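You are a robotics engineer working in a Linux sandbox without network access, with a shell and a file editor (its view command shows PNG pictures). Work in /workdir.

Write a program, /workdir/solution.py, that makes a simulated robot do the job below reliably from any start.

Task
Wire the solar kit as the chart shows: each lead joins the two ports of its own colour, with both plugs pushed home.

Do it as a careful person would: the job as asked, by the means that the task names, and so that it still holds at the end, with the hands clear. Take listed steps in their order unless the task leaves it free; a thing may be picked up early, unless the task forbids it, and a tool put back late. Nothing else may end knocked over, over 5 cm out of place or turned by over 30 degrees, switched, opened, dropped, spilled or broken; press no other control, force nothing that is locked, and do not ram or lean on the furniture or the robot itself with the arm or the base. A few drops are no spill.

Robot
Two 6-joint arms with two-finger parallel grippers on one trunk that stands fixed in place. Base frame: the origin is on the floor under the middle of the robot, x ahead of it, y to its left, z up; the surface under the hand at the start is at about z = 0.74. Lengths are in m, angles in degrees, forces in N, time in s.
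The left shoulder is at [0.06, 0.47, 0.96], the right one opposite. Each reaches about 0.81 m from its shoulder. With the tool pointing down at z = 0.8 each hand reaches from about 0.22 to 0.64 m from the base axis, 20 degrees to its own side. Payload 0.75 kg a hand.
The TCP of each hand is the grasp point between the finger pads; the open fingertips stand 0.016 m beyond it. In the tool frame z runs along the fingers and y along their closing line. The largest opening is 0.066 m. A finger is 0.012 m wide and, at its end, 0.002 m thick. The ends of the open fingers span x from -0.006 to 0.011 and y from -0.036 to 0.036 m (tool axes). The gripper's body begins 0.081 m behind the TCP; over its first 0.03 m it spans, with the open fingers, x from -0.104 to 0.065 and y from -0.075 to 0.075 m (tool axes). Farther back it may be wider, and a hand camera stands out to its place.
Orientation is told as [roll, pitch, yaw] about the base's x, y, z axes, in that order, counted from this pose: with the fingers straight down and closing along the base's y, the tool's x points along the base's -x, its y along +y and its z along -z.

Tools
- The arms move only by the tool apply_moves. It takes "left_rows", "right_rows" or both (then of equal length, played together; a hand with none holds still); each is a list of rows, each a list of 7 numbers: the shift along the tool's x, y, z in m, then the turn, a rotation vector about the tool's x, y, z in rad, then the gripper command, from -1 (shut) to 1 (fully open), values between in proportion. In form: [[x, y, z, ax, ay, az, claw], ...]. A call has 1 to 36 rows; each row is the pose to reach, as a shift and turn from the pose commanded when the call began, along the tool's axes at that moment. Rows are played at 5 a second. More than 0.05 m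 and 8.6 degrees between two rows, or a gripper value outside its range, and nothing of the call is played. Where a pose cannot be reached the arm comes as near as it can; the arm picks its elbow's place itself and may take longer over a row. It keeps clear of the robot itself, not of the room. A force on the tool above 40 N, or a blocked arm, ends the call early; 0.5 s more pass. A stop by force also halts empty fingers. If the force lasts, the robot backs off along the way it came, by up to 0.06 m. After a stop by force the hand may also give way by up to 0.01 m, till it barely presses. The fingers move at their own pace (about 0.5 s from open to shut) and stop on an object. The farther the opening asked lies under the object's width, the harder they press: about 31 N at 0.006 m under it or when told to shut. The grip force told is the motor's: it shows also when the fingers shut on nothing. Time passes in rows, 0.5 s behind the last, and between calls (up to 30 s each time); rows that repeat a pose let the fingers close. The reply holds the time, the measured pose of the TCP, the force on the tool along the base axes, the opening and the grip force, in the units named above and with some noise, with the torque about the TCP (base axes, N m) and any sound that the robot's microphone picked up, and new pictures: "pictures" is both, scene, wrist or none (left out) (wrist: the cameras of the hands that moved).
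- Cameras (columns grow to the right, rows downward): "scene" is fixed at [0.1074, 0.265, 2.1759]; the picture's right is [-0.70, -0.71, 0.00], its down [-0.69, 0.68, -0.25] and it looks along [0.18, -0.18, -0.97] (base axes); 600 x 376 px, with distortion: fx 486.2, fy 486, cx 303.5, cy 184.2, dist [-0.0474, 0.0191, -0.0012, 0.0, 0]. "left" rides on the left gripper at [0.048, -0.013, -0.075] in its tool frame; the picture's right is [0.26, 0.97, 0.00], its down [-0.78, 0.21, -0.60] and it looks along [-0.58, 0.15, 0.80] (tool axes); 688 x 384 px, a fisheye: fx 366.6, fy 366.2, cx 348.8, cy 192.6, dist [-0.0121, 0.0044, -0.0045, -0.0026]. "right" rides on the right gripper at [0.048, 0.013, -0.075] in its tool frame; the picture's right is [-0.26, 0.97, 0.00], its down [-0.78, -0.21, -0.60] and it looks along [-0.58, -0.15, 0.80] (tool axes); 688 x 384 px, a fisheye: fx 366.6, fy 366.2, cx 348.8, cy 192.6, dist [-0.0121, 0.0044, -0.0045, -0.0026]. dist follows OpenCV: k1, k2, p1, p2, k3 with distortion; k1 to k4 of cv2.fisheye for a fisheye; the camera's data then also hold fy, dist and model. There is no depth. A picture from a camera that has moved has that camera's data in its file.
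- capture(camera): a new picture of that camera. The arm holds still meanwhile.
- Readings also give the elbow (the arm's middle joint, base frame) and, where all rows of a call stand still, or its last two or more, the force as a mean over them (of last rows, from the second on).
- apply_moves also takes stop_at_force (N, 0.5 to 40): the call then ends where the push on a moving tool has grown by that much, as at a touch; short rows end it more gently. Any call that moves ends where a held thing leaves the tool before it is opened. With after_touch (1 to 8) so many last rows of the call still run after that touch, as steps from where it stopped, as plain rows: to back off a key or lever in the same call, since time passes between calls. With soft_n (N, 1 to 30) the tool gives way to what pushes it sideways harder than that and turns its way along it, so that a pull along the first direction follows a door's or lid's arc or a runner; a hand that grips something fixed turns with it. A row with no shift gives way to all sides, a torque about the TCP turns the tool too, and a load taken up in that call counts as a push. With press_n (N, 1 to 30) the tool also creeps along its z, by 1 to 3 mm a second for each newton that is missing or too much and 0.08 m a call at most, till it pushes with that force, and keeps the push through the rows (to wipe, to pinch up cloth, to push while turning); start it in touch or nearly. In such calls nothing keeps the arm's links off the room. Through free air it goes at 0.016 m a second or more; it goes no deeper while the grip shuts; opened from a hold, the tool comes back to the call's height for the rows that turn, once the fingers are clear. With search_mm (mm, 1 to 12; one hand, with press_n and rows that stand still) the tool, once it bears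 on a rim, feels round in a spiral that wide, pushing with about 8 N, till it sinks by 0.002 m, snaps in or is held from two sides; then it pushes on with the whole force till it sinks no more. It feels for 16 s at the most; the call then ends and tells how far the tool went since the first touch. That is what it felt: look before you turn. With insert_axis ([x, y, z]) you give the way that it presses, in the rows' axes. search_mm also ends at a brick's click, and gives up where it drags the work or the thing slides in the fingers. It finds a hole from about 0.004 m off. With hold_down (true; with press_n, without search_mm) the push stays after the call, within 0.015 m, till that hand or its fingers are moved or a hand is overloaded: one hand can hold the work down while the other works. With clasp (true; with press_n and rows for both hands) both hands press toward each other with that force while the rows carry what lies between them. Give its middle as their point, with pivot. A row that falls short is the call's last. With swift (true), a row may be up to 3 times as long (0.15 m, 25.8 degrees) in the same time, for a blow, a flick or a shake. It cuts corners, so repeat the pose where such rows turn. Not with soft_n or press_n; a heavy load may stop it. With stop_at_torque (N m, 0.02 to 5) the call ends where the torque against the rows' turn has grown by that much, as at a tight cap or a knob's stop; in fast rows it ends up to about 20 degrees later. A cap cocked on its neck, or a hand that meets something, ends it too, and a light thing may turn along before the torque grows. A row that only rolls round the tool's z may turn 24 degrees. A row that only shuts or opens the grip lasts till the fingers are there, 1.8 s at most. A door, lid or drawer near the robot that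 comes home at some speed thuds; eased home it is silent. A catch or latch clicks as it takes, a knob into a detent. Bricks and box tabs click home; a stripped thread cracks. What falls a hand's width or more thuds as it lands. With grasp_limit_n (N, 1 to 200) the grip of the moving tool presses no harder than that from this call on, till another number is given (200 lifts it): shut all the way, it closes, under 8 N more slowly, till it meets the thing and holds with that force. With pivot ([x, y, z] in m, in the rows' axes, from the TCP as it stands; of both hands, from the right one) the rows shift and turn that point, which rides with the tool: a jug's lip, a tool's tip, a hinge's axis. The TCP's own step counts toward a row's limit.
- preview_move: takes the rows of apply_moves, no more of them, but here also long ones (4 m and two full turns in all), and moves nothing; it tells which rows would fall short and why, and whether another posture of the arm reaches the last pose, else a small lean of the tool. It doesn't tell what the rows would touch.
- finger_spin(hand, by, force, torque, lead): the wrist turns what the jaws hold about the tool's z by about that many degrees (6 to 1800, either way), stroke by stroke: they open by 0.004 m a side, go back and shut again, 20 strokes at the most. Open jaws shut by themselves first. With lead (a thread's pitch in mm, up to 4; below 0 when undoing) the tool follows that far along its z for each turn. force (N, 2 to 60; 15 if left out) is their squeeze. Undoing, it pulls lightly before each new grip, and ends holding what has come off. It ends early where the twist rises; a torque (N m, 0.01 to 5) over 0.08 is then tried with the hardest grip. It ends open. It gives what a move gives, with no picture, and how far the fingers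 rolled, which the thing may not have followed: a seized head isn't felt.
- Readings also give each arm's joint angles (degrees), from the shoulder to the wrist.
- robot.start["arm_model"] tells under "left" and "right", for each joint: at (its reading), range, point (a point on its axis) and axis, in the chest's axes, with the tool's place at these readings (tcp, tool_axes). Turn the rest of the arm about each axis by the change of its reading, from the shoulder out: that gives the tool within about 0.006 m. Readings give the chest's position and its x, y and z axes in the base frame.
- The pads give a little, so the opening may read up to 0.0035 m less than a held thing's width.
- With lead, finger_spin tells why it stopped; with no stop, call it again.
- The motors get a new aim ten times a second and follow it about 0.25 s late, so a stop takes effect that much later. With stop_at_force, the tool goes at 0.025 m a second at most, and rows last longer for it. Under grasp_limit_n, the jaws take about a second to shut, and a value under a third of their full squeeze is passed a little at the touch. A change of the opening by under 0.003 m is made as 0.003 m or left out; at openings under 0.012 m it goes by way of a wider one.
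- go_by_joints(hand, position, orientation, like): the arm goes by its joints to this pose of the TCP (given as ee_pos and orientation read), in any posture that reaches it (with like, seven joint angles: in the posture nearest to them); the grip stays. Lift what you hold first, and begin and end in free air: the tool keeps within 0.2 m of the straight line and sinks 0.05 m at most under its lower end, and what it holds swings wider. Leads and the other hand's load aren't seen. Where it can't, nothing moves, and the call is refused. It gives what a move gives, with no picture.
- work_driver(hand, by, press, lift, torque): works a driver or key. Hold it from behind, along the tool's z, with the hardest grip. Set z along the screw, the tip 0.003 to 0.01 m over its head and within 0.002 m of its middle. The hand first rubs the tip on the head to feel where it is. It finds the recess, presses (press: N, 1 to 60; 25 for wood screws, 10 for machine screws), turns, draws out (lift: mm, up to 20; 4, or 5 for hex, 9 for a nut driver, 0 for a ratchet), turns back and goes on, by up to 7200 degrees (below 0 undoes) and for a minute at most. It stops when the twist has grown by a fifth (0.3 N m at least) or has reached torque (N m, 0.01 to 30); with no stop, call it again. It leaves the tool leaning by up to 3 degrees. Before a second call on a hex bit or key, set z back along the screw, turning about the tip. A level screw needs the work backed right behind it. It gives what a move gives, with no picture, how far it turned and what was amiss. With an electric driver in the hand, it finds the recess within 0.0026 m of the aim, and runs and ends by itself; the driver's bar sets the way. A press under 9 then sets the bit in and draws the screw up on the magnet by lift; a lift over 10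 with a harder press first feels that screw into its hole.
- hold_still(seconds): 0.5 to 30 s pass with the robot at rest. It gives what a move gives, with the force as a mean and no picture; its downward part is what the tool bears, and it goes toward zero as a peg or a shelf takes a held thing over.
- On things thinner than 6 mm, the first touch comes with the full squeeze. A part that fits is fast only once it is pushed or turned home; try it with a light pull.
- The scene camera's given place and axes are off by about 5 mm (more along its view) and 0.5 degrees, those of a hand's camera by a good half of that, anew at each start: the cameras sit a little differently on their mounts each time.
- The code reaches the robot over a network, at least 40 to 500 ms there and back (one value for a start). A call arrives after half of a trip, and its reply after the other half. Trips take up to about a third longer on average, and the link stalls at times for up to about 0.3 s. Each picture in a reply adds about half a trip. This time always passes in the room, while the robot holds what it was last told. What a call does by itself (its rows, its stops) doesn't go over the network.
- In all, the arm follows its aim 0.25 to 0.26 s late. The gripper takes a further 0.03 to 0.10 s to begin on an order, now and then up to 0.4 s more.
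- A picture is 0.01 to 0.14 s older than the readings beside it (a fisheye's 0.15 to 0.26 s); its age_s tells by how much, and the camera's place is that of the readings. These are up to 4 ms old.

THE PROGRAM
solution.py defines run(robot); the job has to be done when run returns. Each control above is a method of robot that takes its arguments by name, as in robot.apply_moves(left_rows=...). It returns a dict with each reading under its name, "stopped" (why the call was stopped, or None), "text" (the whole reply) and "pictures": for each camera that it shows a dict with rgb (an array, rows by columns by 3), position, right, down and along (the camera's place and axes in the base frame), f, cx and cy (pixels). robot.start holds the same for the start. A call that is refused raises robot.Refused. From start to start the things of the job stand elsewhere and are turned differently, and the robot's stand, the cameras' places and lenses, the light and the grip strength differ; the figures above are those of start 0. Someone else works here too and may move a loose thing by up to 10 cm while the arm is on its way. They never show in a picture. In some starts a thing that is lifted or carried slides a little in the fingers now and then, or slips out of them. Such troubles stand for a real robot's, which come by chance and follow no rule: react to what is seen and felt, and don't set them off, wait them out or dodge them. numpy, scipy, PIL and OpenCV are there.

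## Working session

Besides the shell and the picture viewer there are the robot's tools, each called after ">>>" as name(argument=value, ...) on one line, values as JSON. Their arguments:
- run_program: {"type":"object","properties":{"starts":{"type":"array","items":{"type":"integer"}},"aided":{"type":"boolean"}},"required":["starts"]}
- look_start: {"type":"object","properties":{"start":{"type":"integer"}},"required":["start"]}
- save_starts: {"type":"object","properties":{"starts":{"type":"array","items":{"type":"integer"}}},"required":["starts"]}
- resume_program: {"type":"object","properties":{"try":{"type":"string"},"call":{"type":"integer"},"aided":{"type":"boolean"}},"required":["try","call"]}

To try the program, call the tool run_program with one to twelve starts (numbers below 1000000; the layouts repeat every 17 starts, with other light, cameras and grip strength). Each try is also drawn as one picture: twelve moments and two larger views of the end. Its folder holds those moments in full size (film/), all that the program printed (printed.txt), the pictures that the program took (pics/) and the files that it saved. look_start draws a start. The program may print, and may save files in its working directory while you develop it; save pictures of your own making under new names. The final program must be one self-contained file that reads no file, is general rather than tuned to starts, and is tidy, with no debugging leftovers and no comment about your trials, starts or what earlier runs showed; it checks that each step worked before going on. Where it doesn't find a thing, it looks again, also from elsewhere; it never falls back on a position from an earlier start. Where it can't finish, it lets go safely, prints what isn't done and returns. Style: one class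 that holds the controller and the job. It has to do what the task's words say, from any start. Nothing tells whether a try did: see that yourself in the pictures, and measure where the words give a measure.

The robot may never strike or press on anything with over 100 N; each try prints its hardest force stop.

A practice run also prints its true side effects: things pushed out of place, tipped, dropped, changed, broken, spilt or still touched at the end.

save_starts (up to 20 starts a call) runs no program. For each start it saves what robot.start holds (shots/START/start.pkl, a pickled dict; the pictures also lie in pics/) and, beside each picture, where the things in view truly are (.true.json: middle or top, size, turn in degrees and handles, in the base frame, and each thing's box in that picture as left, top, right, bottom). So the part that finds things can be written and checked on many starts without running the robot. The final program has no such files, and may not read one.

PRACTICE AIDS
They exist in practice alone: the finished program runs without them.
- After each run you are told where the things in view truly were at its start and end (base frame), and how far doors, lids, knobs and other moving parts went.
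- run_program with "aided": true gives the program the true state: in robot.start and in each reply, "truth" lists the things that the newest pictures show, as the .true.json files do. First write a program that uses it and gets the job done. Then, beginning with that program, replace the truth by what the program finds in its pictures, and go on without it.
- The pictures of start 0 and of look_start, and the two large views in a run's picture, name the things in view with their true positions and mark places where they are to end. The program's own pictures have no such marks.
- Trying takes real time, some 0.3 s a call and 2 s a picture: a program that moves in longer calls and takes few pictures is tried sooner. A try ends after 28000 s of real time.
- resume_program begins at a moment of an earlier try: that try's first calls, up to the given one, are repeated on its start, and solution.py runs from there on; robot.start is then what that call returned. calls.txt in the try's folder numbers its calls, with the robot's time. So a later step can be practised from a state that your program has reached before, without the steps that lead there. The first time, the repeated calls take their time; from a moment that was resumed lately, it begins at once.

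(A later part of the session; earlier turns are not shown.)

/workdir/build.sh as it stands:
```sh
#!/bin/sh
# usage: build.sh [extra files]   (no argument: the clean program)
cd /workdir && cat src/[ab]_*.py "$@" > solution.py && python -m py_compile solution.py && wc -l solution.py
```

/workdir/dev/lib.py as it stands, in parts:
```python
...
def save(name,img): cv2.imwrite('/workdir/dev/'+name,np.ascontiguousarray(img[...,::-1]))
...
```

```bash
cd /workdir && ./build.sh && wc -l solution.py && cmp solution.py dev/sol_026_clean.py && echo same && python -c "import ast;ast.parse(open('solution.py').read())" && ls runs | tail -5
```

```text
1511 solution.py
1511 solution.py
same
025_start59
025_start61
025_start63
025_start66
025_start67
```

>>> run_program(starts=[100,101,102,103,104,105])

```text
start 100: the program ran to its end; ended at 1135 s after 674 calls; force stops 0; side effects: none; picture: runs/026_start100/film.png
truly, at the start (base frame, m): yellow lead middle [0.35, 0.287, 0.743]; yellow plug middle [0.479, 0.286, 0.747], turned -104.0 degrees; yellow plug middle [0.464, 0.228, 0.747], turned -104.0 degrees; red lead middle [0.303, -0.078, 0.744]; red plug middle [0.426, -0.114, 0.747], turned -118.0 degrees; red plug middle [0.397, -0.165, 0.747], turned -120.0 degrees; white lead middle [0.321, -0.008, 0.743]; white plug middle [0.435, 0.052, 0.747], turned -76.0 degrees; white plug middle [0.449, -0.006, 0.747], turned -77.0 degrees; orange lead middle [0.363, -0.49, 0.743]; orange plug middle [0.454, -0.4, 0.747], turned -59.0 degrees; orange plug middle [0.485, -0.451, 0.747], turned -59.0 degrees; green lead middle [0.309, 0.424, 0.743]; green plug middle [0.431, 0.385, 0.747], turned -121.0 degrees; green plug middle [0.4,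 0.334, 0.747], turned -121.0 degrees; blue lead middle [0.356, -0.276, 0.743]
truly, at the end (base frame, m): yellow lead middle [0.416, 0.245, 0.763]; yellow plug middle [0.52, 0.385, 0.782], turned -90.0 degrees; yellow plug middle [0.52, 0.108, 0.782], turned -90.0 degrees; red lead middle [0.405, 0.176, 0.76]; red plug middle [0.52, 0.277, 0.782], turned -90.0 degrees; red plug middle [0.52, 0.072, 0.782], turned -90.0 degrees; white lead middle [0.4, 0.11, 0.759]; white plug middle [0.52, 0.185, 0.782], turned -90.0 degrees; white plug middle [0.52, 0.036, 0.782], turned -90.0 degrees; orange lead middle [0.402, -0.085, 0.758]; orange plug middle [0.52, 0.0, 0.782], turned -89.0 degrees; orange plug middle [0.52, -0.175, 0.782], turned -90.0 degrees; green lead middle [0.406, -0.146, 0.76]; green plug middle [0.52, -0.036, 0.782], turned -90.0 degrees; green plug middle [0.519, -0.255, 0.782], turned -91.0 degrees; blue lead middle [0.413, -0.203, 0.761]
All leads are wired.

start 101: the program ran to its end; ended at 1330 s after 778 calls; force stops 0; side effects: none; picture: runs/026_start101/film.png
truly, at the start (base frame, m): yellow lead middle [0.349, 0.181, 0.744]; yellow plug middle [0.456, 0.263, 0.747], turned -65.0 degrees; yellow plug middle [0.468, 0.203, 0.747], turned -63.0 degrees; red lead middle [0.356, -0.133, 0.743]; red plug middle [0.474, -0.083, 0.747], turned -81.0 degrees; red plug middle [0.484, -0.143, 0.747], turned -81.0 degrees; white lead middle [0.339, 0.022, 0.743]; white plug middle [0.465, 0.05, 0.747], turned -91.0 degrees; white plug middle [0.464, -0.01, 0.747], turned -91.0 degrees; orange lead middle [0.335, -0.424, 0.743]; orange plug middle [0.457, -0.384, 0.747], turned -85.0 degrees; orange plug middle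 [0.462, -0.443, 0.747], turned -85.0 degrees; green lead middle [0.294, 0.389, 0.743]; green plug middle [0.416, 0.429, 0.747], turned -85.0 degrees; green plug middle [0.421, 0.37, 0.747], turned -85.0 degrees; blue lead middle [0.264, -0.269, 0.743]
truly, at the end (base frame, m): yellow lead middle [0.417, 0.246, 0.763]; yellow plug middle [0.52, 0.385, 0.782], turned -90.0 degrees; yellow plug middle [0.52, 0.108, 0.782], turned -91.0 degrees; red lead middle [0.404, 0.175, 0.76]; red plug middle [0.518, 0.277, 0.782], turned -89.0 degrees; red plug middle [0.52, 0.072, 0.782], turned -90.0 degrees; white lead middle [0.4, 0.11, 0.759]; white plug middle [0.52, 0.185, 0.782], turned -90.0 degrees; white plug middle [0.52, 0.036, 0.782], turned -90.0 degrees; orange lead middle [0.403, -0.085, 0.757]; orange plug middle [0.52, 0.0, 0.782], turned -89.0 degrees; orange plug middle [0.52, -0.175, 0.782], turned -90.0 degrees; green lead middle [0.407, -0.148, 0.76]; green plug middle [0.52, -0.036, 0.782], turned -89.0 degrees; green plug middle [0.52, -0.255, 0.782], turned -90.0 degrees; blue lead middle [0.413, -0.206, 0.761]
All leads are wired.

start 102: the program ran to its end; ended at 1149 s after 730 calls; force stops 0; side effects: none; picture: runs/026_start102/film.png
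truly, at the start (base frame, m): yellow lead middle [0.362, 0.186, 0.743]; yellow plug middle [0.457, 0.273, 0.747], turned -61.0 degrees; yellow plug middle [0.486, 0.22, 0.747], turned -61.0 degrees; red lead middle [0.307, -0.151, 0.745]; red plug middle [0.422, -0.127, 0.747], turned -94.0 degrees; red plug middle [0.44, -0.184, 0.747], turned -94.0 degrees; white lead middle [0.336, -0.07, 0.744]; white plug middle [0.453, -0.014, 0.747], turned -77.0 degrees; white plug middle [0.464, -0.073, 0.747], turned -79.0 degrees; orange lead middle [0.27, -0.407, 0.743]; orange plug middle [0.39, -0.361, 0.747], turned -82.0 degrees; orange plug middle [0.398, -0.42, 0.747], turned -82.0 degrees; green lead middle [0.304, 0.423, 0.743]; green plug middle [0.432, 0.409, 0.747], turned -110.0 degrees; green plug middle [0.412, 0.353, 0.747], turned -110.0 degrees; blue lead middle [0.292, -0.232, 0.743]
truly, at the end (base frame, m): yellow lead middle [0.416, 0.246, 0.763]; yellow plug middle [0.519, 0.385, 0.782], turned -89.0 degrees; yellow plug middle [0.52, 0.108, 0.782], turned -90.0 degrees; red lead middle [0.405, 0.176, 0.76]; red plug middle [0.52, 0.277, 0.782], turned -89.0 degrees; red plug middle [0.52, 0.072, 0.782], turned -90.0 degrees; white lead middle [0.4, 0.111, 0.76]; white plug middle [0.52, 0.185, 0.782], turned -89.0 degrees; white plug middle [0.52, 0.036, 0.782], turned -90.0 degrees; orange lead middle [0.402, -0.094, 0.759]; orange plug middle [0.519, -0.001, 0.782], turned -88.0 degrees; orange plug middle [0.52, -0.175, 0.782], turned -90.0 degrees; green lead middle [0.407, -0.145, 0.761]; green plug middle [0.52, -0.036, 0.782], turned -90.0 degrees; green plug middle [0.52, -0.255, 0.782], turned -90.0 degrees; blue lead middle [0.414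, -0.204, 0.761]
the fingers did not get the white cord alone
All leads are wired.

start 103: the program ran to its end; ended at 1534 s after 762 calls; force stops 0; side effects: none; picture: runs/026_start103/film.png
truly, at the start (base frame, m): yellow lead middle [0.327, 0.25, 0.743]; yellow plug middle [0.455, 0.249, 0.747], turned -104.0 degrees; yellow plug middle [0.44, 0.19, 0.747], turned -104.0 degrees; red lead middle [0.323, -0.188, 0.743]; red plug middle [0.412, -0.097, 0.747], turned -57.0 degrees; red plug middle [0.444, -0.147, 0.747], turned -57.0 degrees; white lead middle [0.362, 0.045, 0.746]; white plug middle [0.486, 0.023, 0.747], turned -113.0 degrees; white plug middle [0.463, -0.033, 0.747], turned -113.0 degrees; orange lead middle [0.294, -0.375, 0.743]; orange plug middle [0.421, -0.37, 0.747], turned -98.0 degrees; orange plug middle [0.411, -0.429, 0.747], turned -102.0 degrees; green lead middle [0.341, 0.4, 0.743]; green plug middle [0.469, 0.414, 0.747], turned -97.0 degrees; green plug middle [0.461, 0.354, 0.747], turned -97.0 degrees; blue lead middle [0.267, -0.282, 0.744]
truly, at the end (base frame, m): yellow lead middle [0.415, 0.245, 0.766]; yellow plug middle [0.519, 0.385, 0.782], turned -89.0 degrees; yellow plug middle [0.52, 0.108, 0.782], turned -90.0 degrees; red lead middle [0.404, 0.174, 0.762]; red plug middle [0.52, 0.277, 0.782], turned -90.0 degrees; red plug middle [0.52, 0.072, 0.782], turned -90.0 degrees; white lead middle [0.4, 0.114, 0.762]; white plug middle [0.52, 0.185, 0.782], turned -90.0 degrees; white plug middle [0.52, 0.036, 0.782], turned -90.0 degrees; orange lead middle [0.402, -0.086, 0.761]; orange plug middle [0.52, 0.0, 0.782], turned -89.0 degrees; orange plug middle [0.519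, -0.175, 0.782], turned -90.0 degrees; green lead middle [0.407, -0.145, 0.761]; green plug middle [0.52, -0.036, 0.782], turned -90.0 degrees; green plug middle [0.52, -0.255, 0.782], turned -90.0 degrees; blue lead middle [0.414, -0.198, 0.761]
the right hand was stopped on its way
something holds the blue plug back
All leads are wired.

start 104: the program ran to its end; ended at 1253 s after 667 calls; force stops 0; side effects: none; picture: runs/026_start104/film.png
truly, at the start (base frame, m): yellow lead middle [0.34, 0.295, 0.744]; yellow plug middle [0.463, 0.278, 0.747], turned -108.0 degrees; yellow plug middle [0.449, 0.222, 0.747], turned -112.0 degrees; red lead middle [0.306, -0.159, 0.744]; red plug middle [0.429, -0.122, 0.747], turned -86.0 degrees; red plug middle [0.433, -0.182, 0.747], turned -86.0 degrees; white lead middle [0.348, -0.022, 0.743]; white plug middle [0.447, 0.049, 0.747], turned -67.0 degrees; white plug middle [0.461, 0.037, 0.747], turned -54.0 degrees; orange lead middle [0.305, -0.33, 0.743]; orange plug middle [0.431, -0.355, 0.747], turned -115.0 degrees; orange plug middle [0.406, -0.41, 0.747], turned -115.0 degrees; green lead middle [0.367, 0.384, 0.744]; green plug middle [0.492, 0.423, 0.747], turned -87.0 degrees; green plug middle [0.493, 0.363, 0.747], turned -89.0 degrees; blue lead middle [0.345, -0.208, 0.743]
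truly, at the end (base frame, m): yellow lead middle [0.416, 0.246, 0.763]; yellow plug middle [0.518, 0.385, 0.782], turned -89.0 degrees; yellow plug middle [0.52, 0.108, 0.782], turned -90.0 degrees; red lead middle [0.404, 0.176, 0.76]; red plug middle [0.519, 0.277, 0.782], turned -89.0 degrees; red plug middle [0.52, 0.072, 0.782], turned -90.0 degrees; white lead middle [0.399, 0.112, 0.759]; white plug middle [0.52, 0.185, 0.782], turned -90.0 degrees; white plug middle [0.519, 0.036, 0.782], turned -90.0 degrees; orange lead middle [0.401, -0.089, 0.759]; orange plug middle [0.519, -0.001, 0.782], turned -88.0 degrees; orange plug middle [0.519, -0.175, 0.782], turned -91.0 degrees; green lead middle [0.407, -0.146, 0.76]; green plug middle [0.52, -0.036, 0.782], turned -90.0 degrees; green plug middle [0.52, -0.255, 0.782], turned -90.0 degrees; blue lead middle [0.414, -0.204, 0.761]
the left hand was stopped on its way
All leads are wired.

start 105: the program ran to its end; ended at 1467 s after 760 calls; force stops 1, the hardest at 40 N; side effects: none; picture: runs/026_start105/film.png
truly, at the start (base frame, m): yellow lead middle [0.313, 0.209, 0.744]; yellow plug middle [0.406, 0.295, 0.747], turned -60.0 degrees; yellow plug middle [0.437, 0.245, 0.747], turned -65.0 degrees; red lead middle [0.364, -0.097, 0.744]; red plug middle [0.485, -0.072, 0.747], turned -94.0 degrees; red plug middle [0.492, -0.128, 0.747], turned -91.0 degrees; white lead middle [0.351, -0.022, 0.744]; white plug middle [0.461, 0.046, 0.747], turned -71.0 degrees; white plug middle [0.479, -0.011, 0.747], turned -72.0 degrees; orange lead middle [0.345, -0.381, 0.744]; orange plug middle [0.474, -0.388, 0.747], turned -107.0 degrees; orange plug middle [0.455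, -0.445, 0.747], turned -107.0 degrees; green lead middle [0.31, 0.336, 0.743]; green plug middle [0.417, 0.407, 0.747], turned -70.0 degrees; green plug middle [0.438, 0.351, 0.747], turned -70.0 degrees; blue lead middle [0.351, -0.31, 0.744]
truly, at the end (base frame, m): yellow lead middle [0.416, 0.247, 0.764]; yellow plug middle [0.519, 0.385, 0.782], turned -90.0 degrees; yellow plug middle [0.519, 0.108, 0.782], turned -91.0 degrees; red lead middle [0.405, 0.176, 0.76]; red plug middle [0.519, 0.277, 0.782], turned -90.0 degrees; red plug middle [0.52, 0.072, 0.782], turned -90.0 degrees; white lead middle [0.402, 0.102, 0.771]; white plug middle [0.519, 0.185, 0.782], turned 65.0 degrees; white plug middle [0.52, 0.036, 0.782], turned -61.0 degrees; orange lead middle [0.402, -0.084, 0.758]; orange plug middle [0.52, 0.0, 0.782], turned -89.0 degrees; orange plug middle [0.52, -0.175, 0.782], turned -90.0 degrees; green lead middle [0.406, -0.147, 0.759]; green plug middle [0.52, -0.036, 0.782], turned -89.0 degrees; green plug middle [0.519, -0.255, 0.782], turned -91.0 degrees; blue lead middle [0.414, -0.205, 0.762]
the fingers missed the white plug
All leads are wired.
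```

View /workdir/runs/026_start105/film.png

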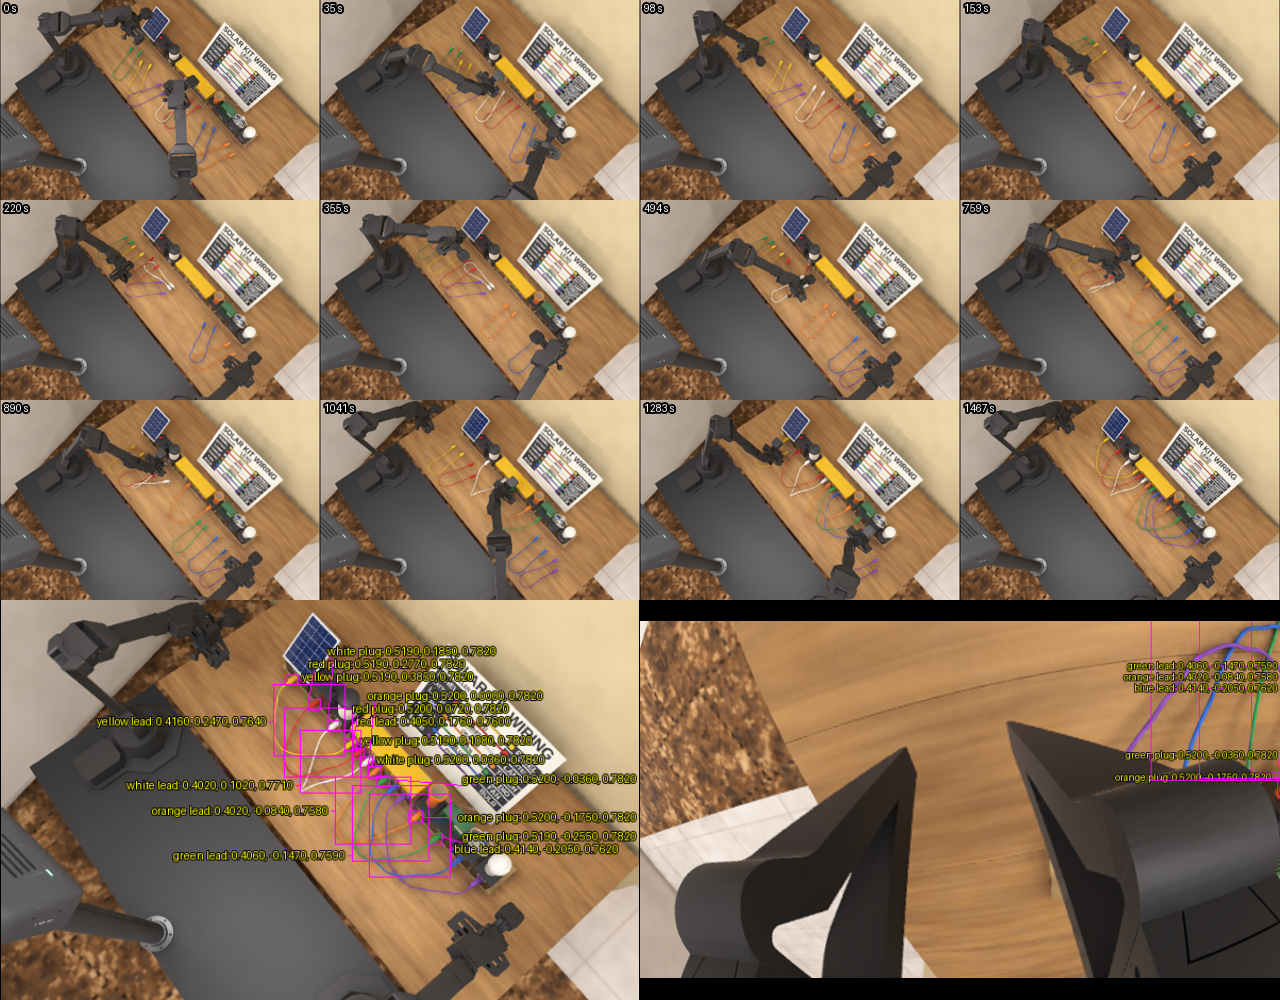

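```bash
cd /workdir && ls runs/026_start105 runs/026_start105/film && cat runs/026_start105/printed.txt && ls runs/026_start105/pics | wc -l
```

```text
runs/026_start105:
calls.txt
film
film.png
pics
printed.txt
solution.py

runs/026_start105/film:
00_0s.png
01_35s.png
02_98s.png
03_153s.png
04_220s.png
05_355s.png
06_494s.png
07_759s.png
08_890s.png
09_1041s.png
10_1283s.png
11_1467s.png
the fingers missed the white plug
All leads are wired.
414
```

```bash
cd /workdir && cat > dev/ends.py <<'EOF'
import sys,glob
from PIL import Image
ims=[]
for r in sys.argv[1:]:
    f=sorted(glob.glob(f'runs/{r}/film/*.png'))[-1]
    im=Image.open(f).convert('RGB'); w,h=im.size
    s=w/600
    im=im.crop((int(220*s),int(40*s),int(520*s),int(310*s))).resize((600,540),Image.LANCZOS)
    ims.append(im)
W=3;H=(len(ims)+2)//3
o=Image.new('RGB',(600*W,540*H))
for i,im in enumerate(ims): o.paste(im,(600*(i%W),540*(i//W)))
o.save('dev/o.png')
EOF
python dev/ends.py 026_start10{0,1,2,3,4,5}; for s in 100 101 102 103 104 105; do echo $s; grep -ci "snap\|click" runs/026_start$s/calls.txt; done; head -5 runs/026_start105/calls.txt | cut -c1-200
```

```text
100
0
101
0
102
0
103
0
104
0
105
0
1 2.8 s apply_moves
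2 3.1 s capture
3 4.0 s capture
4 7.8 s apply_moves
5 8.2 s capture
```

View /workdir/dev/o.png

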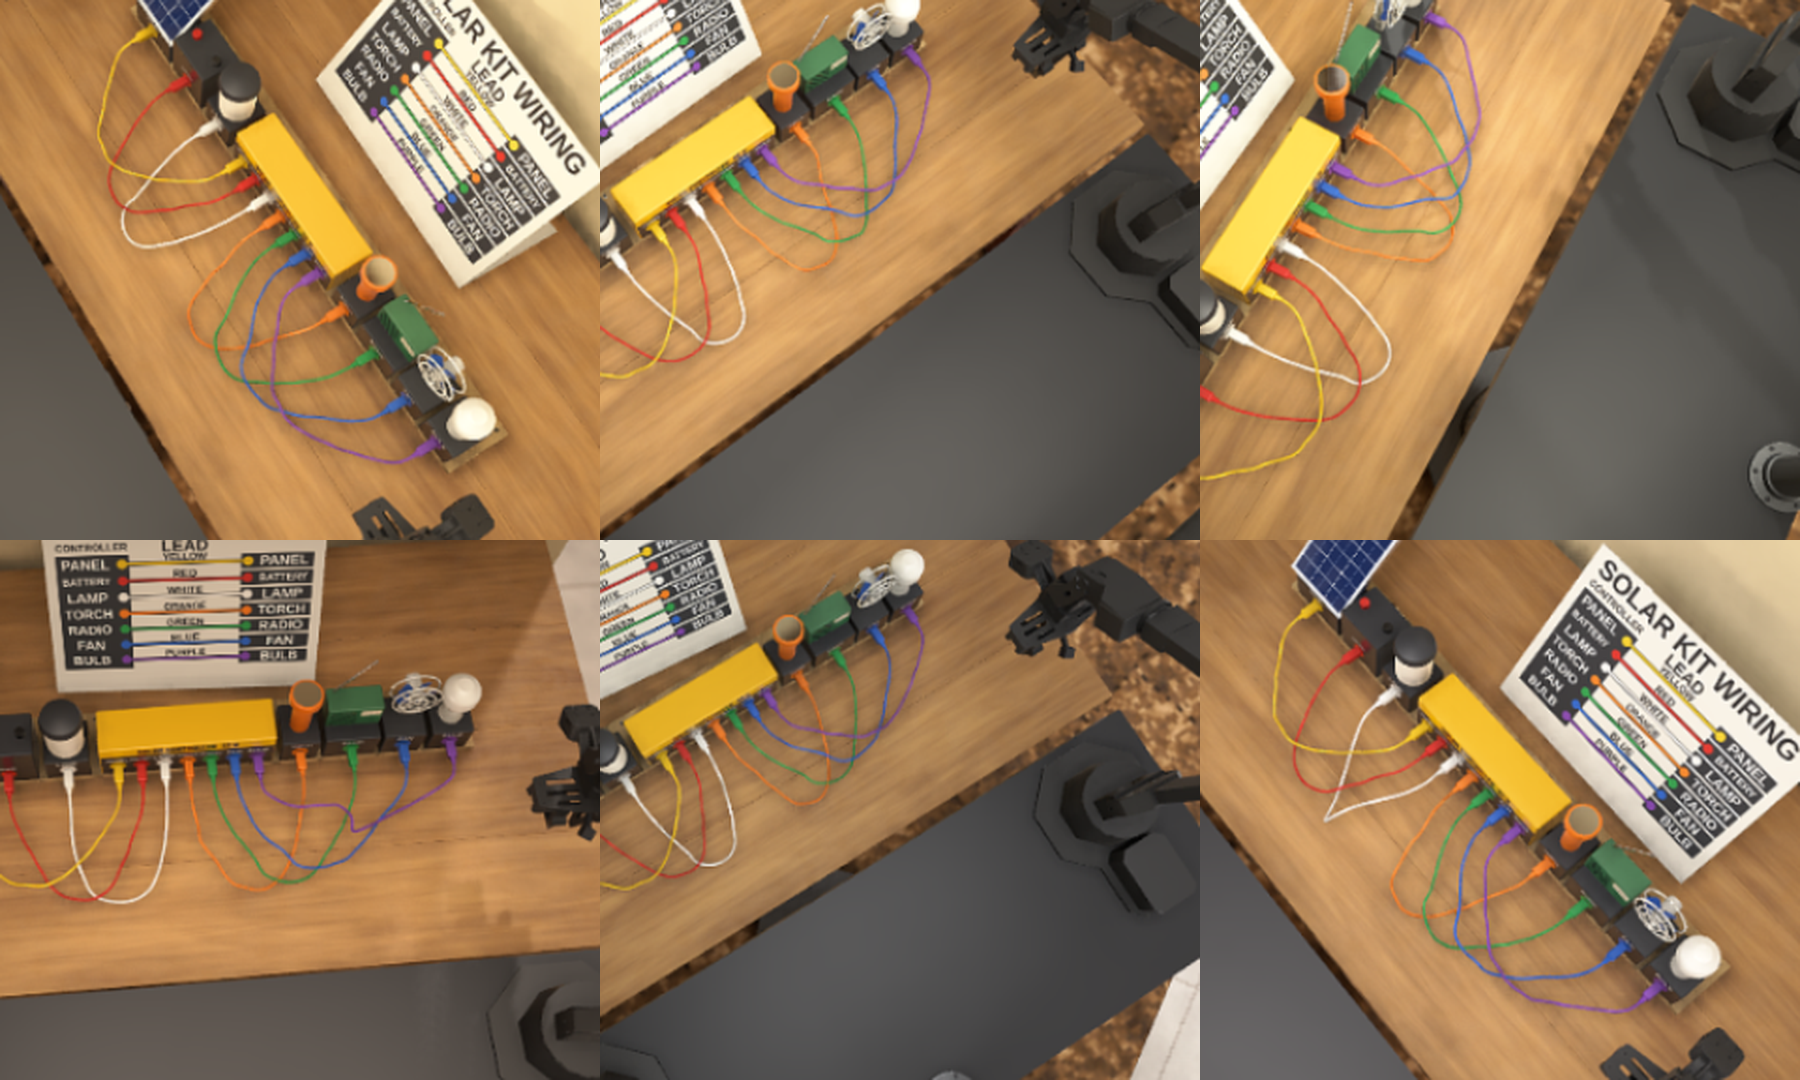

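>>> run_program(starts=[106,107,108,109,110,111,112,113,114,115,116])

```text
start 106: the program ran to its end; ended at 1352 s after 732 calls; force stops 0; side effects: none; picture: runs/027_start106/film.png
truly, at the start (base frame, m): yellow lead middle [0.309, 0.317, 0.743]; yellow plug middle [0.431, 0.279, 0.747], turned -121.0 degrees; yellow plug middle [0.4, 0.226, 0.747], turned -117.0 degrees; red lead middle [0.306, -0.133, 0.743]; red plug middle [0.433, -0.111, 0.747], turned -93.0 degrees; red plug middle [0.429, -0.171, 0.747], turned -93.0 degrees; white lead middle [0.364, -0.045, 0.743]; white plug middle [0.487, -0.007, 0.747], turned -86.0 degrees; white plug middle [0.491, -0.067, 0.747], turned -86.0 degrees; orange lead middle [0.309, -0.296, 0.744]; orange plug middle [0.421, -0.358, 0.747], turned -128.0 degrees; orange plug middle [0.388, -0.393, 0.747], turned -129.0 degrees; green lead middle [0.324, 0.32, 0.745]; green plug middle [0.423, 0.402, 0.747], turned -63.0 degrees; green plug middle [0.453, 0.344, 0.747], turned -68.0 degrees; blue lead middle [0.344, -0.265, 0.743]
truly, at the end (base frame, m): yellow lead middle [0.417, 0.245, 0.764]; yellow plug middle [0.52, 0.385, 0.782], turned -89.0 degrees; yellow plug middle [0.519, 0.108, 0.783], turned -90.0 degrees; red lead middle [0.405, 0.175, 0.761]; red plug middle [0.52, 0.277, 0.782], turned -90.0 degrees; red plug middle [0.52, 0.072, 0.782], turned -90.0 degrees; white lead middle [0.399, 0.112, 0.76]; white plug middle [0.52, 0.185, 0.782], turned -90.0 degrees; white plug middle [0.52, 0.036, 0.782], turned -91.0 degrees; orange lead middle [0.401, -0.09, 0.759]; orange plug middle [0.519, -0.001, 0.782], turned -88.0 degrees; orange plug middle [0.519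, -0.175, 0.782], turned -90.0 degrees; green lead middle [0.406, -0.147, 0.76]; green plug middle [0.519, -0.036, 0.782], turned -89.0 degrees; green plug middle [0.519, -0.255, 0.782], turned -90.0 degrees; blue lead middle [0.413, -0.206, 0.761]
the fingers did not get the red cord alone
the left hand was stopped on its way
All leads are wired.

start 107: the program ran to its end; ended at 1326 s after 837 calls; force stops 1, the hardest at 40 N; side effects: none; picture: runs/027_start107/film.png
truly, at the start (base frame, m): yellow lead middle [0.297, 0.27, 0.744]; yellow plug middle [0.425, 0.283, 0.747], turned -97.0 degrees; yellow plug middle [0.417, 0.224, 0.747], turned -98.0 degrees; red lead middle [0.284, -0.059, 0.744]; red plug middle [0.421, -0.082, 0.747], turned -106.0 degrees; red plug middle [0.38, -0.124, 0.747], turned -108.0 degrees; white lead middle [0.339, -0.029, 0.743]; white plug middle [0.452, 0.028, 0.747], turned -75.0 degrees; white plug middle [0.466, -0.016, 0.747], turned -73.0 degrees; orange lead middle [0.313, -0.404, 0.743]; orange plug middle [0.429, -0.348, 0.747], turned -78.0 degrees; orange plug middle [0.441, -0.406, 0.747], turned -78.0 degrees; green lead middle [0.316, 0.352, 0.743]; green plug middle [0.414, 0.435, 0.747], turned -63.0 degrees; green plug middle [0.441, 0.381, 0.747], turned -63.0 degrees; blue lead middle [0.326, -0.294, 0.743]
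truly, at the end (base frame, m): yellow lead middle [0.417, 0.247, 0.763]; yellow plug middle [0.52, 0.385, 0.782], turned -90.0 degrees; yellow plug middle [0.52, 0.108, 0.782], turned -90.0 degrees; red lead middle [0.405, 0.175, 0.76]; red plug middle [0.52, 0.277, 0.782], turned -89.0 degrees; red plug middle [0.52, 0.072, 0.782], turned -90.0 degrees; white lead middle [0.4, 0.107, 0.759]; white plug middle [0.52, 0.185, 0.782], turned -90.0 degrees; white plug middle [0.52, 0.036, 0.782], turned -90.0 degrees; orange lead middle [0.401, -0.09, 0.759]; orange plug middle [0.519, -0.001, 0.782], turned -87.0 degrees; orange plug middle [0.52, -0.175, 0.782], turned -90.0 degrees; green lead middle [0.406, -0.147, 0.761]; green plug middle [0.52, -0.036, 0.782], turned -89.0 degrees; green plug middle [0.519, -0.255, 0.782], turned -91.0 degrees; blue lead middle [0.413, -0.205, 0.762]
the fingers did not get the red cord alone
the fingers did not get the red cord alone
All leads are wired.

start 108: the program ran to its end; ended at 1221 s after 738 calls; force stops 0; side effects: none; picture: runs/027_start108/film.png
truly, at the start (base frame, m): yellow lead middle [0.357, 0.308, 0.743]; yellow plug middle [0.486, 0.304, 0.747], turned -105.0 degrees; yellow plug middle [0.47, 0.246, 0.747], turned -105.0 degrees; red lead middle [0.343, -0.179, 0.743]; red plug middle [0.444, -0.099, 0.747], turned -65.0 degrees; red plug middle [0.469, -0.154, 0.747], turned -65.0 degrees; white lead middle [0.3, 0.018, 0.743]; white plug middle [0.427, 0.035, 0.747], turned -93.0 degrees; white plug middle [0.423, -0.024, 0.747], turned -97.0 degrees; orange lead middle [0.328, -0.415, 0.743]; orange plug middle [0.441, -0.353, 0.747], turned -75.0 degrees;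 orange plug middle [0.457, -0.411, 0.747], turned -75.0 degrees; green lead middle [0.317, 0.404, 0.743]; green plug middle [0.443, 0.431, 0.747], turned -91.0 degrees; green plug middle [0.442, 0.371, 0.747], turned -91.0 degrees; blue lead middle [0.295, -0.314, 0.743]
truly, at the end (base frame, m): yellow lead middle [0.416, 0.246, 0.763]; yellow plug middle [0.52, 0.385, 0.782], turned -90.0 degrees; yellow plug middle [0.519, 0.108, 0.782], turned -89.0 degrees; red lead middle [0.404, 0.175, 0.76]; red plug middle [0.519, 0.277, 0.782], turned -89.0 degrees; red plug middle [0.52, 0.072, 0.782], turned -90.0 degrees; white lead middle [0.399, 0.111, 0.759]; white plug middle [0.518, 0.185, 0.782], turned -90.0 degrees; white plug middle [0.52, 0.036, 0.782], turned -90.0 degrees; orange lead middle [0.402, -0.089, 0.759]; orange plug middle [0.52, 0.0, 0.782], turned -89.0 degrees; orange plug middle [0.519, -0.175, 0.782], turned -91.0 degrees; green lead middle [0.407, -0.146, 0.761]; green plug middle [0.52, -0.036, 0.782], turned -89.0 degrees; green plug middle [0.52, -0.255, 0.782], turned -90.0 degrees; blue lead middle [0.414, -0.203, 0.761]
All leads are wired.

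start 109: the program ran to its end; ended at 1089 s after 699 calls; force stops 1, the hardest at 40 N; side effects: none; picture: runs/027_start109/film.png
truly, at the start (base frame, m): yellow lead middle [0.291, 0.2, 0.744]; yellow plug middle [0.414, 0.254, 0.747], turned -71.0 degrees; yellow plug middle [0.411, 0.19, 0.747], turned -77.0 degrees; red lead middle [0.334, -0.183, 0.743]; red plug middle [0.437, -0.107, 0.747], turned -67.0 degrees; red plug middle [0.46, -0.162, 0.747], turned -67.0 degrees; white lead middle [0.288, -0.028, 0.743]; white plug middle [0.403, 0.03, 0.747], turned -77.0 degrees; white plug middle [0.417, -0.029, 0.747], turned -77.0 degrees; orange lead middle [0.338, -0.347, 0.744]; orange plug middle [0.471, -0.386, 0.747], turned -118.0 degrees; orange plug middle [0.422, -0.431, 0.747], turned -117.0 degrees; green lead middle [0.343, 0.261, 0.743]; green plug middle [0.431, 0.355, 0.747], turned -56.0 degrees; green plug middle [0.464, 0.305, 0.747], turned -56.0 degrees; blue lead middle [0.338, -0.295, 0.744]
truly, at the end (base frame, m): yellow lead middle [0.416, 0.246, 0.763]; yellow plug middle [0.52, 0.385, 0.782], turned -89.0 degrees; yellow plug middle [0.519, 0.108, 0.782], turned -89.0 degrees; red lead middle [0.405, 0.176, 0.761]; red plug middle [0.52, 0.277, 0.782], turned -90.0 degrees; red plug middle [0.52, 0.072, 0.782], turned -90.0 degrees; white lead middle [0.399, 0.113, 0.759]; white plug middle [0.519, 0.185, 0.782], turned -90.0 degrees; white plug middle [0.52, 0.036, 0.782], turned -90.0 degrees; orange lead middle [0.402, -0.09, 0.759]; orange plug middle [0.519, -0.001, 0.782], turned -88.0 degrees; orange plug middle [0.52, -0.175, 0.782], turned -90.0 degrees; green lead middle [0.406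, -0.147, 0.761]; green plug middle [0.52, -0.036, 0.782], turned -90.0 degrees; green plug middle [0.52, -0.255, 0.782], turned -90.0 degrees; blue lead middle [0.413, -0.203, 0.761]
the right hand was stopped on its way
All leads are wired.

start 110: the program ran to its end; ended at 1307 s after 797 calls; force stops 0; side effects: none; picture: runs/027_start110/film.png
truly, at the start (base frame, m): yellow lead middle [0.333, 0.213, 0.743]; yellow plug middle [0.436, 0.289, 0.747], turned -67.0 degrees; yellow plug middle [0.459, 0.234, 0.747], turned -67.0 degrees; red lead middle [0.286, -0.118, 0.743]; red plug middle [0.412, -0.09, 0.747], turned -91.0 degrees; red plug middle [0.411, -0.15, 0.747], turned -91.0 degrees; white lead middle [0.292, 0.011, 0.743]; white plug middle [0.418, 0.008, 0.747], turned -107.0 degrees; white plug middle [0.408, -0.051, 0.747], turned -107.0 degrees; orange lead middle [0.367, -0.492, 0.743]; orange plug middle [0.46, -0.404, 0.747], turned -60.0 degrees; orange plug middle [0.49, -0.456, 0.747], turned -60.0 degrees; green lead middle [0.305, 0.367, 0.743]; green plug middle [0.417, 0.431, 0.747], turned -74.0 degrees; green plug middle [0.433, 0.373, 0.747], turned -74.0 degrees; blue lead middle [0.362, -0.19, 0.743]
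truly, at the end (base frame, m): yellow lead middle [0.416, 0.246, 0.763]; yellow plug middle [0.519, 0.385, 0.782], turned -89.0 degrees; yellow plug middle [0.519, 0.108, 0.782], turned -90.0 degrees; red lead middle [0.405, 0.176, 0.761]; red plug middle [0.52, 0.277, 0.782], turned -89.0 degrees; red plug middle [0.52, 0.072, 0.782], turned -90.0 degrees; white lead middle [0.4, 0.114, 0.76]; white plug middle [0.52, 0.185, 0.782], turned -90.0 degrees; white plug middle [0.52, 0.036, 0.782], turned -90.0 degrees; orange lead middle [0.401, -0.09, 0.759]; orange plug middle [0.519, -0.001, 0.782], turned -88.0 degrees; orange plug middle [0.52, -0.175, 0.782], turned -90.0 degrees; green lead middle [0.406, -0.146, 0.76]; green plug middle [0.52, -0.036, 0.782], turned -90.0 degrees; green plug middle [0.519, -0.254, 0.782], turned -91.0 degrees; blue lead middle [0.415, -0.21, 0.761]
the left hand was stopped on its way
All leads are wired.

start 111: the program ran to its end; ended at 1106 s after 689 calls; force stops 1, the hardest at 40 N; side effects: none; picture: runs/027_start111/film.png
truly, at the start (base frame, m): yellow lead middle [0.34, 0.251, 0.743]; yellow plug middle [0.462, 0.291, 0.747], turned -86.0 degrees; yellow plug middle [0.467, 0.231, 0.747], turned -86.0 degrees; red lead middle [0.355, -0.131, 0.743]; red plug middle [0.477, -0.092, 0.747], turned -85.0 degrees; red plug middle [0.482, -0.152, 0.747], turned -85.0 degrees; white lead middle [0.333, 0.032, 0.744]; white plug middle [0.462, 0.018, 0.747], turned -110.0 degrees; white plug middle [0.44, -0.038, 0.747], turned -112.0 degrees; orange lead middle [0.283, -0.331, 0.743]; orange plug middle [0.411, -0.329, 0.747], turned -103.0 degrees; orange plug middle [0.398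, -0.387, 0.747], turned -103.0 degrees; green lead middle [0.331, 0.37, 0.743]; green plug middle [0.433, 0.447, 0.747], turned -66.0 degrees; green plug middle [0.458, 0.393, 0.747], turned -66.0 degrees; blue lead middle [0.291, -0.212, 0.743]
truly, at the end (base frame, m): yellow lead middle [0.416, 0.246, 0.763]; yellow plug middle [0.519, 0.385, 0.782], turned -89.0 degrees; yellow plug middle [0.52, 0.108, 0.782], turned -89.0 degrees; red lead middle [0.405, 0.175, 0.759]; red plug middle [0.519, 0.277, 0.782], turned -89.0 degrees; red plug middle [0.52, 0.072, 0.782], turned -90.0 degrees; white lead middle [0.413, 0.102, 0.76]; white plug middle [0.52, 0.036, 0.782], turned -90.0 degrees; white plug middle [0.52, 0.185, 0.782], turned -90.0 degrees; orange lead middle [0.401, -0.087, 0.759]; orange plug middle [0.52, 0.0, 0.782], turned -89.0 degrees; orange plug middle [0.519, -0.175, 0.782], turned -91.0 degrees; green lead middle [0.406, -0.146, 0.76]; green plug middle [0.519, -0.036, 0.782], turned -89.0 degrees; green plug middle [0.52, -0.255, 0.782], turned -90.0 degrees; blue lead middle [0.414, -0.204, 0.76]
the fingers did not get the purple cord alone
the fingers did not get the purple cord alone
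All leads are wired.

start 112: the program ran to its end; ended at 1329 s after 797 calls; force stops 0; side effects: none; picture: runs/027_start112/film.png
truly, at the start (base frame, m): yellow lead middle [0.289, 0.188, 0.744]; yellow plug middle [0.397, 0.256, 0.747], turned -70.0 degrees; yellow plug middle [0.417, 0.2, 0.747], turned -74.0 degrees; red lead middle [0.358, -0.099, 0.743]; red plug middle [0.484, -0.122, 0.747], turned -113.0 degrees; red plug middle [0.46, -0.177, 0.747], turned -113.0 degrees; white lead middle [0.289, -0.008, 0.743]; white plug middle [0.407, 0.043, 0.747], turned -80.0 degrees; white plug middle [0.417, -0.016, 0.747], turned -80.0 degrees; orange lead middle [0.346, -0.422, 0.743]; orange plug middle [0.453, -0.352, 0.747], turned -71.0 degrees; orange plug middle [0.473, -0.409, 0.747], turned -71.0 degrees; green lead middle [0.274, 0.286, 0.743]; green plug middle [0.362, 0.379, 0.747], turned -57.0 degrees; green plug middle [0.395, 0.329, 0.747], turned -57.0 degrees; blue lead middle [0.334, -0.319, 0.743]
truly, at the end (base frame, m): yellow lead middle [0.416, 0.247, 0.763]; yellow plug middle [0.519, 0.385, 0.782], turned -89.0 degrees; yellow plug middle [0.52, 0.108, 0.782], turned -90.0 degrees; red lead middle [0.405, 0.176, 0.759]; red plug middle [0.52, 0.277, 0.782], turned -90.0 degrees; red plug middle [0.519, 0.072, 0.781], turned -90.0 degrees; white lead middle [0.4, 0.111, 0.758]; white plug middle [0.52, 0.185, 0.782], turned -90.0 degrees; white plug middle [0.52, 0.037, 0.782], turned -91.0 degrees; orange lead middle [0.402, -0.089, 0.759]; orange plug middle [0.52, 0.0, 0.782], turned -89.0 degrees; orange plug middle [0.52, -0.175, 0.782], turned -90.0 degrees; green lead middle [0.406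, -0.148, 0.76]; green plug middle [0.519, -0.037, 0.782], turned -88.0 degrees; green plug middle [0.52, -0.254, 0.782], turned -91.0 degrees; blue lead middle [0.414, -0.205, 0.762]
the right hand was stopped on its way
the right hand was stopped on its way
All leads are wired.

start 113: the program ran to its end; ended at 2221 s after 1355 calls; force stops 5, the hardest at 40 N; side effects: none; picture: runs/027_start113/film.png
truly, at the start (base frame, m): yellow lead middle [0.337, 0.234, 0.745]; yellow plug middle [0.46, 0.27, 0.747], turned -84.0 degrees; yellow plug middle [0.463, 0.21, 0.747], turned -87.0 degrees; red lead middle [0.347, -0.085, 0.744]; red plug middle [0.47, -0.122, 0.747], turned -121.0 degrees; red plug middle [0.439, -0.174, 0.747], turned -117.0 degrees; white lead middle [0.316, -0.081, 0.745]; white plug middle [0.422, -0.007, 0.747], turned -72.0 degrees; white plug middle [0.444, -0.066, 0.747], turned -68.0 degrees; orange lead middle [0.35, -0.403, 0.744]; orange plug middle [0.477, -0.398, 0.747], turned -101.0 degrees; orange plug middle [0.467, -0.457, 0.747], turned -103.0 degrees; green lead middle [0.303, 0.295, 0.745]; green plug middle [0.404, 0.374, 0.747], turned -64.0 degrees; green plug middle [0.43, 0.32, 0.747], turned -68.0 degrees; blue lead middle [0.335, -0.327, 0.744]
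truly, at the end (base frame, m): yellow lead middle [0.416, 0.248, 0.761]; yellow plug middle [0.52, 0.385, 0.782], turned -90.0 degrees; yellow plug middle [0.519, 0.109, 0.782], turned -93.0 degrees; red lead middle [0.409, 0.186, 0.769]; red plug middle [0.52, 0.277, 0.782], turned -89.0 degrees; red plug middle [0.519, 0.073, 0.782], turned -92.0 degrees; white lead middle [0.399, 0.108, 0.759]; white plug middle [0.52, 0.185, 0.782], turned -89.0 degrees; white plug middle [0.519, 0.035, 0.781], turned -88.0 degrees; orange lead middle [0.416, -0.045, 0.761]; orange plug middle [0.517, 0.0, 0.782], turned -91.0 degrees; orange plug middle [0.518, -0.174, 0.781], turned -92.0 degrees; green lead middle [0.435, -0.095, 0.766]; green plug middle [0.519, -0.036, 0.782], turned -91.0 degrees; green plug middle [0.519, -0.255, 0.782], turned -91.0 degrees; blue lead middle [0.414, -0.206, 0.761]
the fingers did not get the red cord alone
the fingers did not get the purple cord alone
the green plug has slipped
the left hand was stopped on its way
the left hand was stopped on its way
the fingers did not get the red cord alone
the left hand was stopped on its way
the left hand was stopped on its way
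the left hand was stopped on its way
the fingers did not get the red cord alone
the yellow plug sits badly in the fingers
the fingers did not get the red cord alone
the fingers did not get the red cord alone
the fingers did not get the red cord alone
All leads are wired.

start 114: the program ran to its end; ended at 1258 s after 740 calls; force stops 2, the hardest at 56 N; side effects: none; picture: runs/027_start114/film.png
truly, at the start (base frame, m): yellow lead middle [0.346, 0.273, 0.743]; yellow plug middle [0.471, 0.289, 0.747], turned -92.0 degrees; yellow plug middle [0.469, 0.23, 0.747], turned -97.0 degrees; red lead middle [0.316, -0.057, 0.745]; red plug middle [0.436, -0.096, 0.747], turned -121.0 degrees; red plug middle [0.411, -0.147, 0.747], turned -122.0 degrees; white lead middle [0.306, 0.008, 0.743]; white plug middle [0.431, 0.041, 0.747], turned -86.0 degrees; white plug middle [0.431, -0.015, 0.747], turned -90.0 degrees; orange lead middle [0.27, -0.374, 0.743]; orange plug middle [0.389, -0.325, 0.747], turned -81.0 degrees; orange plug middle [0.398, -0.385, 0.747], turned -81.0 degrees; green lead middle [0.35, 0.388, 0.743]; green plug middle [0.478, 0.398, 0.747], turned -99.0 degrees; green plug middle [0.469, 0.339, 0.747], turned -99.0 degrees; blue lead middle [0.346, -0.213, 0.743]
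truly, at the end (base frame, m): yellow lead middle [0.416, 0.245, 0.764]; yellow plug middle [0.519, 0.385, 0.783], turned -90.0 degrees; yellow plug middle [0.52, 0.108, 0.782], turned -90.0 degrees; red lead middle [0.404, 0.176, 0.76]; red plug middle [0.52, 0.277, 0.782], turned -90.0 degrees; red plug middle [0.518, 0.072, 0.782], turned -90.0 degrees; white lead middle [0.399, 0.112, 0.759]; white plug middle [0.52, 0.185, 0.782], turned -90.0 degrees; white plug middle [0.52, 0.036, 0.782], turned -90.0 degrees; orange lead middle [0.402, -0.086, 0.759]; orange plug middle [0.52, 0.0, 0.782], turned -89.0 degrees; orange plug middle [0.52, -0.175, 0.782], turned -90.0 degrees; green lead middle [0.407, -0.148, 0.76]; green plug middle [0.52, -0.036, 0.782], turned -90.0 degrees; green plug middle [0.52, -0.255, 0.782], turned -90.0 degrees; blue lead middle [0.413, -0.204, 0.762]
the fingers did not get the green cord alone
the left hand was stopped on its way
All leads are wired.

start 115: the program ran to its end; ended at 1328 s after 700 calls; force stops 0; side effects: none; picture: runs/027_start115/film.png
truly, at the start (base frame, m): yellow lead middle [0.314, 0.197, 0.743]; yellow plug middle [0.421, 0.268, 0.747], turned -70.0 degrees; yellow plug middle [0.441, 0.212, 0.747], turned -70.0 degrees; red lead middle [0.355, -0.081, 0.743]; red plug middle [0.48, -0.109, 0.747], turned -116.0 degrees; red plug middle [0.454, -0.163, 0.747], turned -116.0 degrees; white lead middle [0.289, 0.051, 0.744]; white plug middle [0.416, 0.059, 0.747], turned -103.0 degrees; white plug middle [0.409, -0.001, 0.747], turned -100.0 degrees; orange lead middle [0.358, -0.354, 0.743]; orange plug middle [0.485, -0.341, 0.747], turned -98.0 degrees; orange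 plug middle [0.477, -0.4, 0.747], turned -98.0 degrees; green lead middle [0.301, 0.305, 0.743]; green plug middle [0.401, 0.387, 0.747], turned -64.0 degrees; green plug middle [0.427, 0.333, 0.747], turned -64.0 degrees; blue lead middle [0.284, -0.316, 0.744]
truly, at the end (base frame, m): yellow lead middle [0.417, 0.247, 0.763]; yellow plug middle [0.52, 0.385, 0.782], turned -90.0 degrees; yellow plug middle [0.519, 0.108, 0.782], turned -89.0 degrees; red lead middle [0.405, 0.175, 0.76]; red plug middle [0.52, 0.277, 0.782], turned -90.0 degrees; red plug middle [0.52, 0.072, 0.782], turned -90.0 degrees; white lead middle [0.4, 0.112, 0.759]; white plug middle [0.52, 0.185, 0.782], turned -90.0 degrees; white plug middle [0.52, 0.036, 0.782], turned -90.0 degrees; orange lead middle [0.402, -0.087, 0.759]; orange plug middle [0.52, -0.001, 0.782], turned -88.0 degrees; orange plug middle [0.52, -0.175, 0.782], turned -90.0 degrees; green lead middle [0.407, -0.149, 0.759]; green plug middle [0.52, -0.036, 0.782], turned -89.0 degrees; green plug middle [0.52, -0.255, 0.782], turned -90.0 degrees; blue lead middle [0.414, -0.204, 0.761]
All leads are wired.

start 116: the program ran to its end; ended at 1321 s after 729 calls; force stops 0; side effects: none; picture: runs/027_start116/film.png
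truly, at the start (base frame, m): yellow lead middle [0.328, 0.305, 0.744]; yellow plug middle [0.454, 0.305, 0.747], turned -109.0 degrees; yellow plug middle [0.443, 0.24, 0.747], turned -105.0 degrees; red lead middle [0.35, -0.115, 0.743]; red plug middle [0.475, -0.086, 0.747], turned -91.0 degrees; red plug middle [0.474, -0.146, 0.747], turned -91.0 degrees; white lead middle [0.338, 0.008, 0.743]; white plug middle [0.463, 0.038, 0.747], turned -90.0 degrees; white plug middle [0.463, -0.022, 0.747], turned -90.0 degrees; orange lead middle [0.349, -0.406, 0.743]; orange plug middle [0.477, -0.389, 0.747], turned -96.0 degrees; orange plug middle [0.47, -0.449, 0.747], turned -96.0 degrees; green lead middle [0.348, 0.328, 0.745]; green plug middle [0.443, 0.417, 0.747], turned -64.0 degrees; green plug middle [0.47, 0.364, 0.747], turned -61.0 degrees; blue lead middle [0.279, -0.213, 0.743]
truly, at the end (base frame, m): yellow lead middle [0.417, 0.243, 0.764]; yellow plug middle [0.519, 0.385, 0.783], turned -89.0 degrees; yellow plug middle [0.52, 0.108, 0.782], turned -89.0 degrees; red lead middle [0.405, 0.174, 0.76]; red plug middle [0.519, 0.277, 0.782], turned -89.0 degrees; red plug middle [0.52, 0.072, 0.782], turned -90.0 degrees; white lead middle [0.399, 0.109, 0.759]; white plug middle [0.519, 0.185, 0.782], turned -89.0 degrees; white plug middle [0.52, 0.036, 0.782], turned -90.0 degrees; orange lead middle [0.401, -0.089, 0.759]; orange plug middle [0.52, 0.0, 0.782], turned -88.0 degrees; orange plug middle [0.519, -0.175, 0.782], turned -90.0 degrees; green lead middle [0.407, -0.146, 0.76]; green plug middle [0.52, -0.036, 0.782], turned -90.0 degrees; green plug middle [0.52, -0.255, 0.782], turned -90.0 degrees; blue lead middle [0.414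, -0.205, 0.761]
the fingers did not get the green cord alone
All leads are wired.
```

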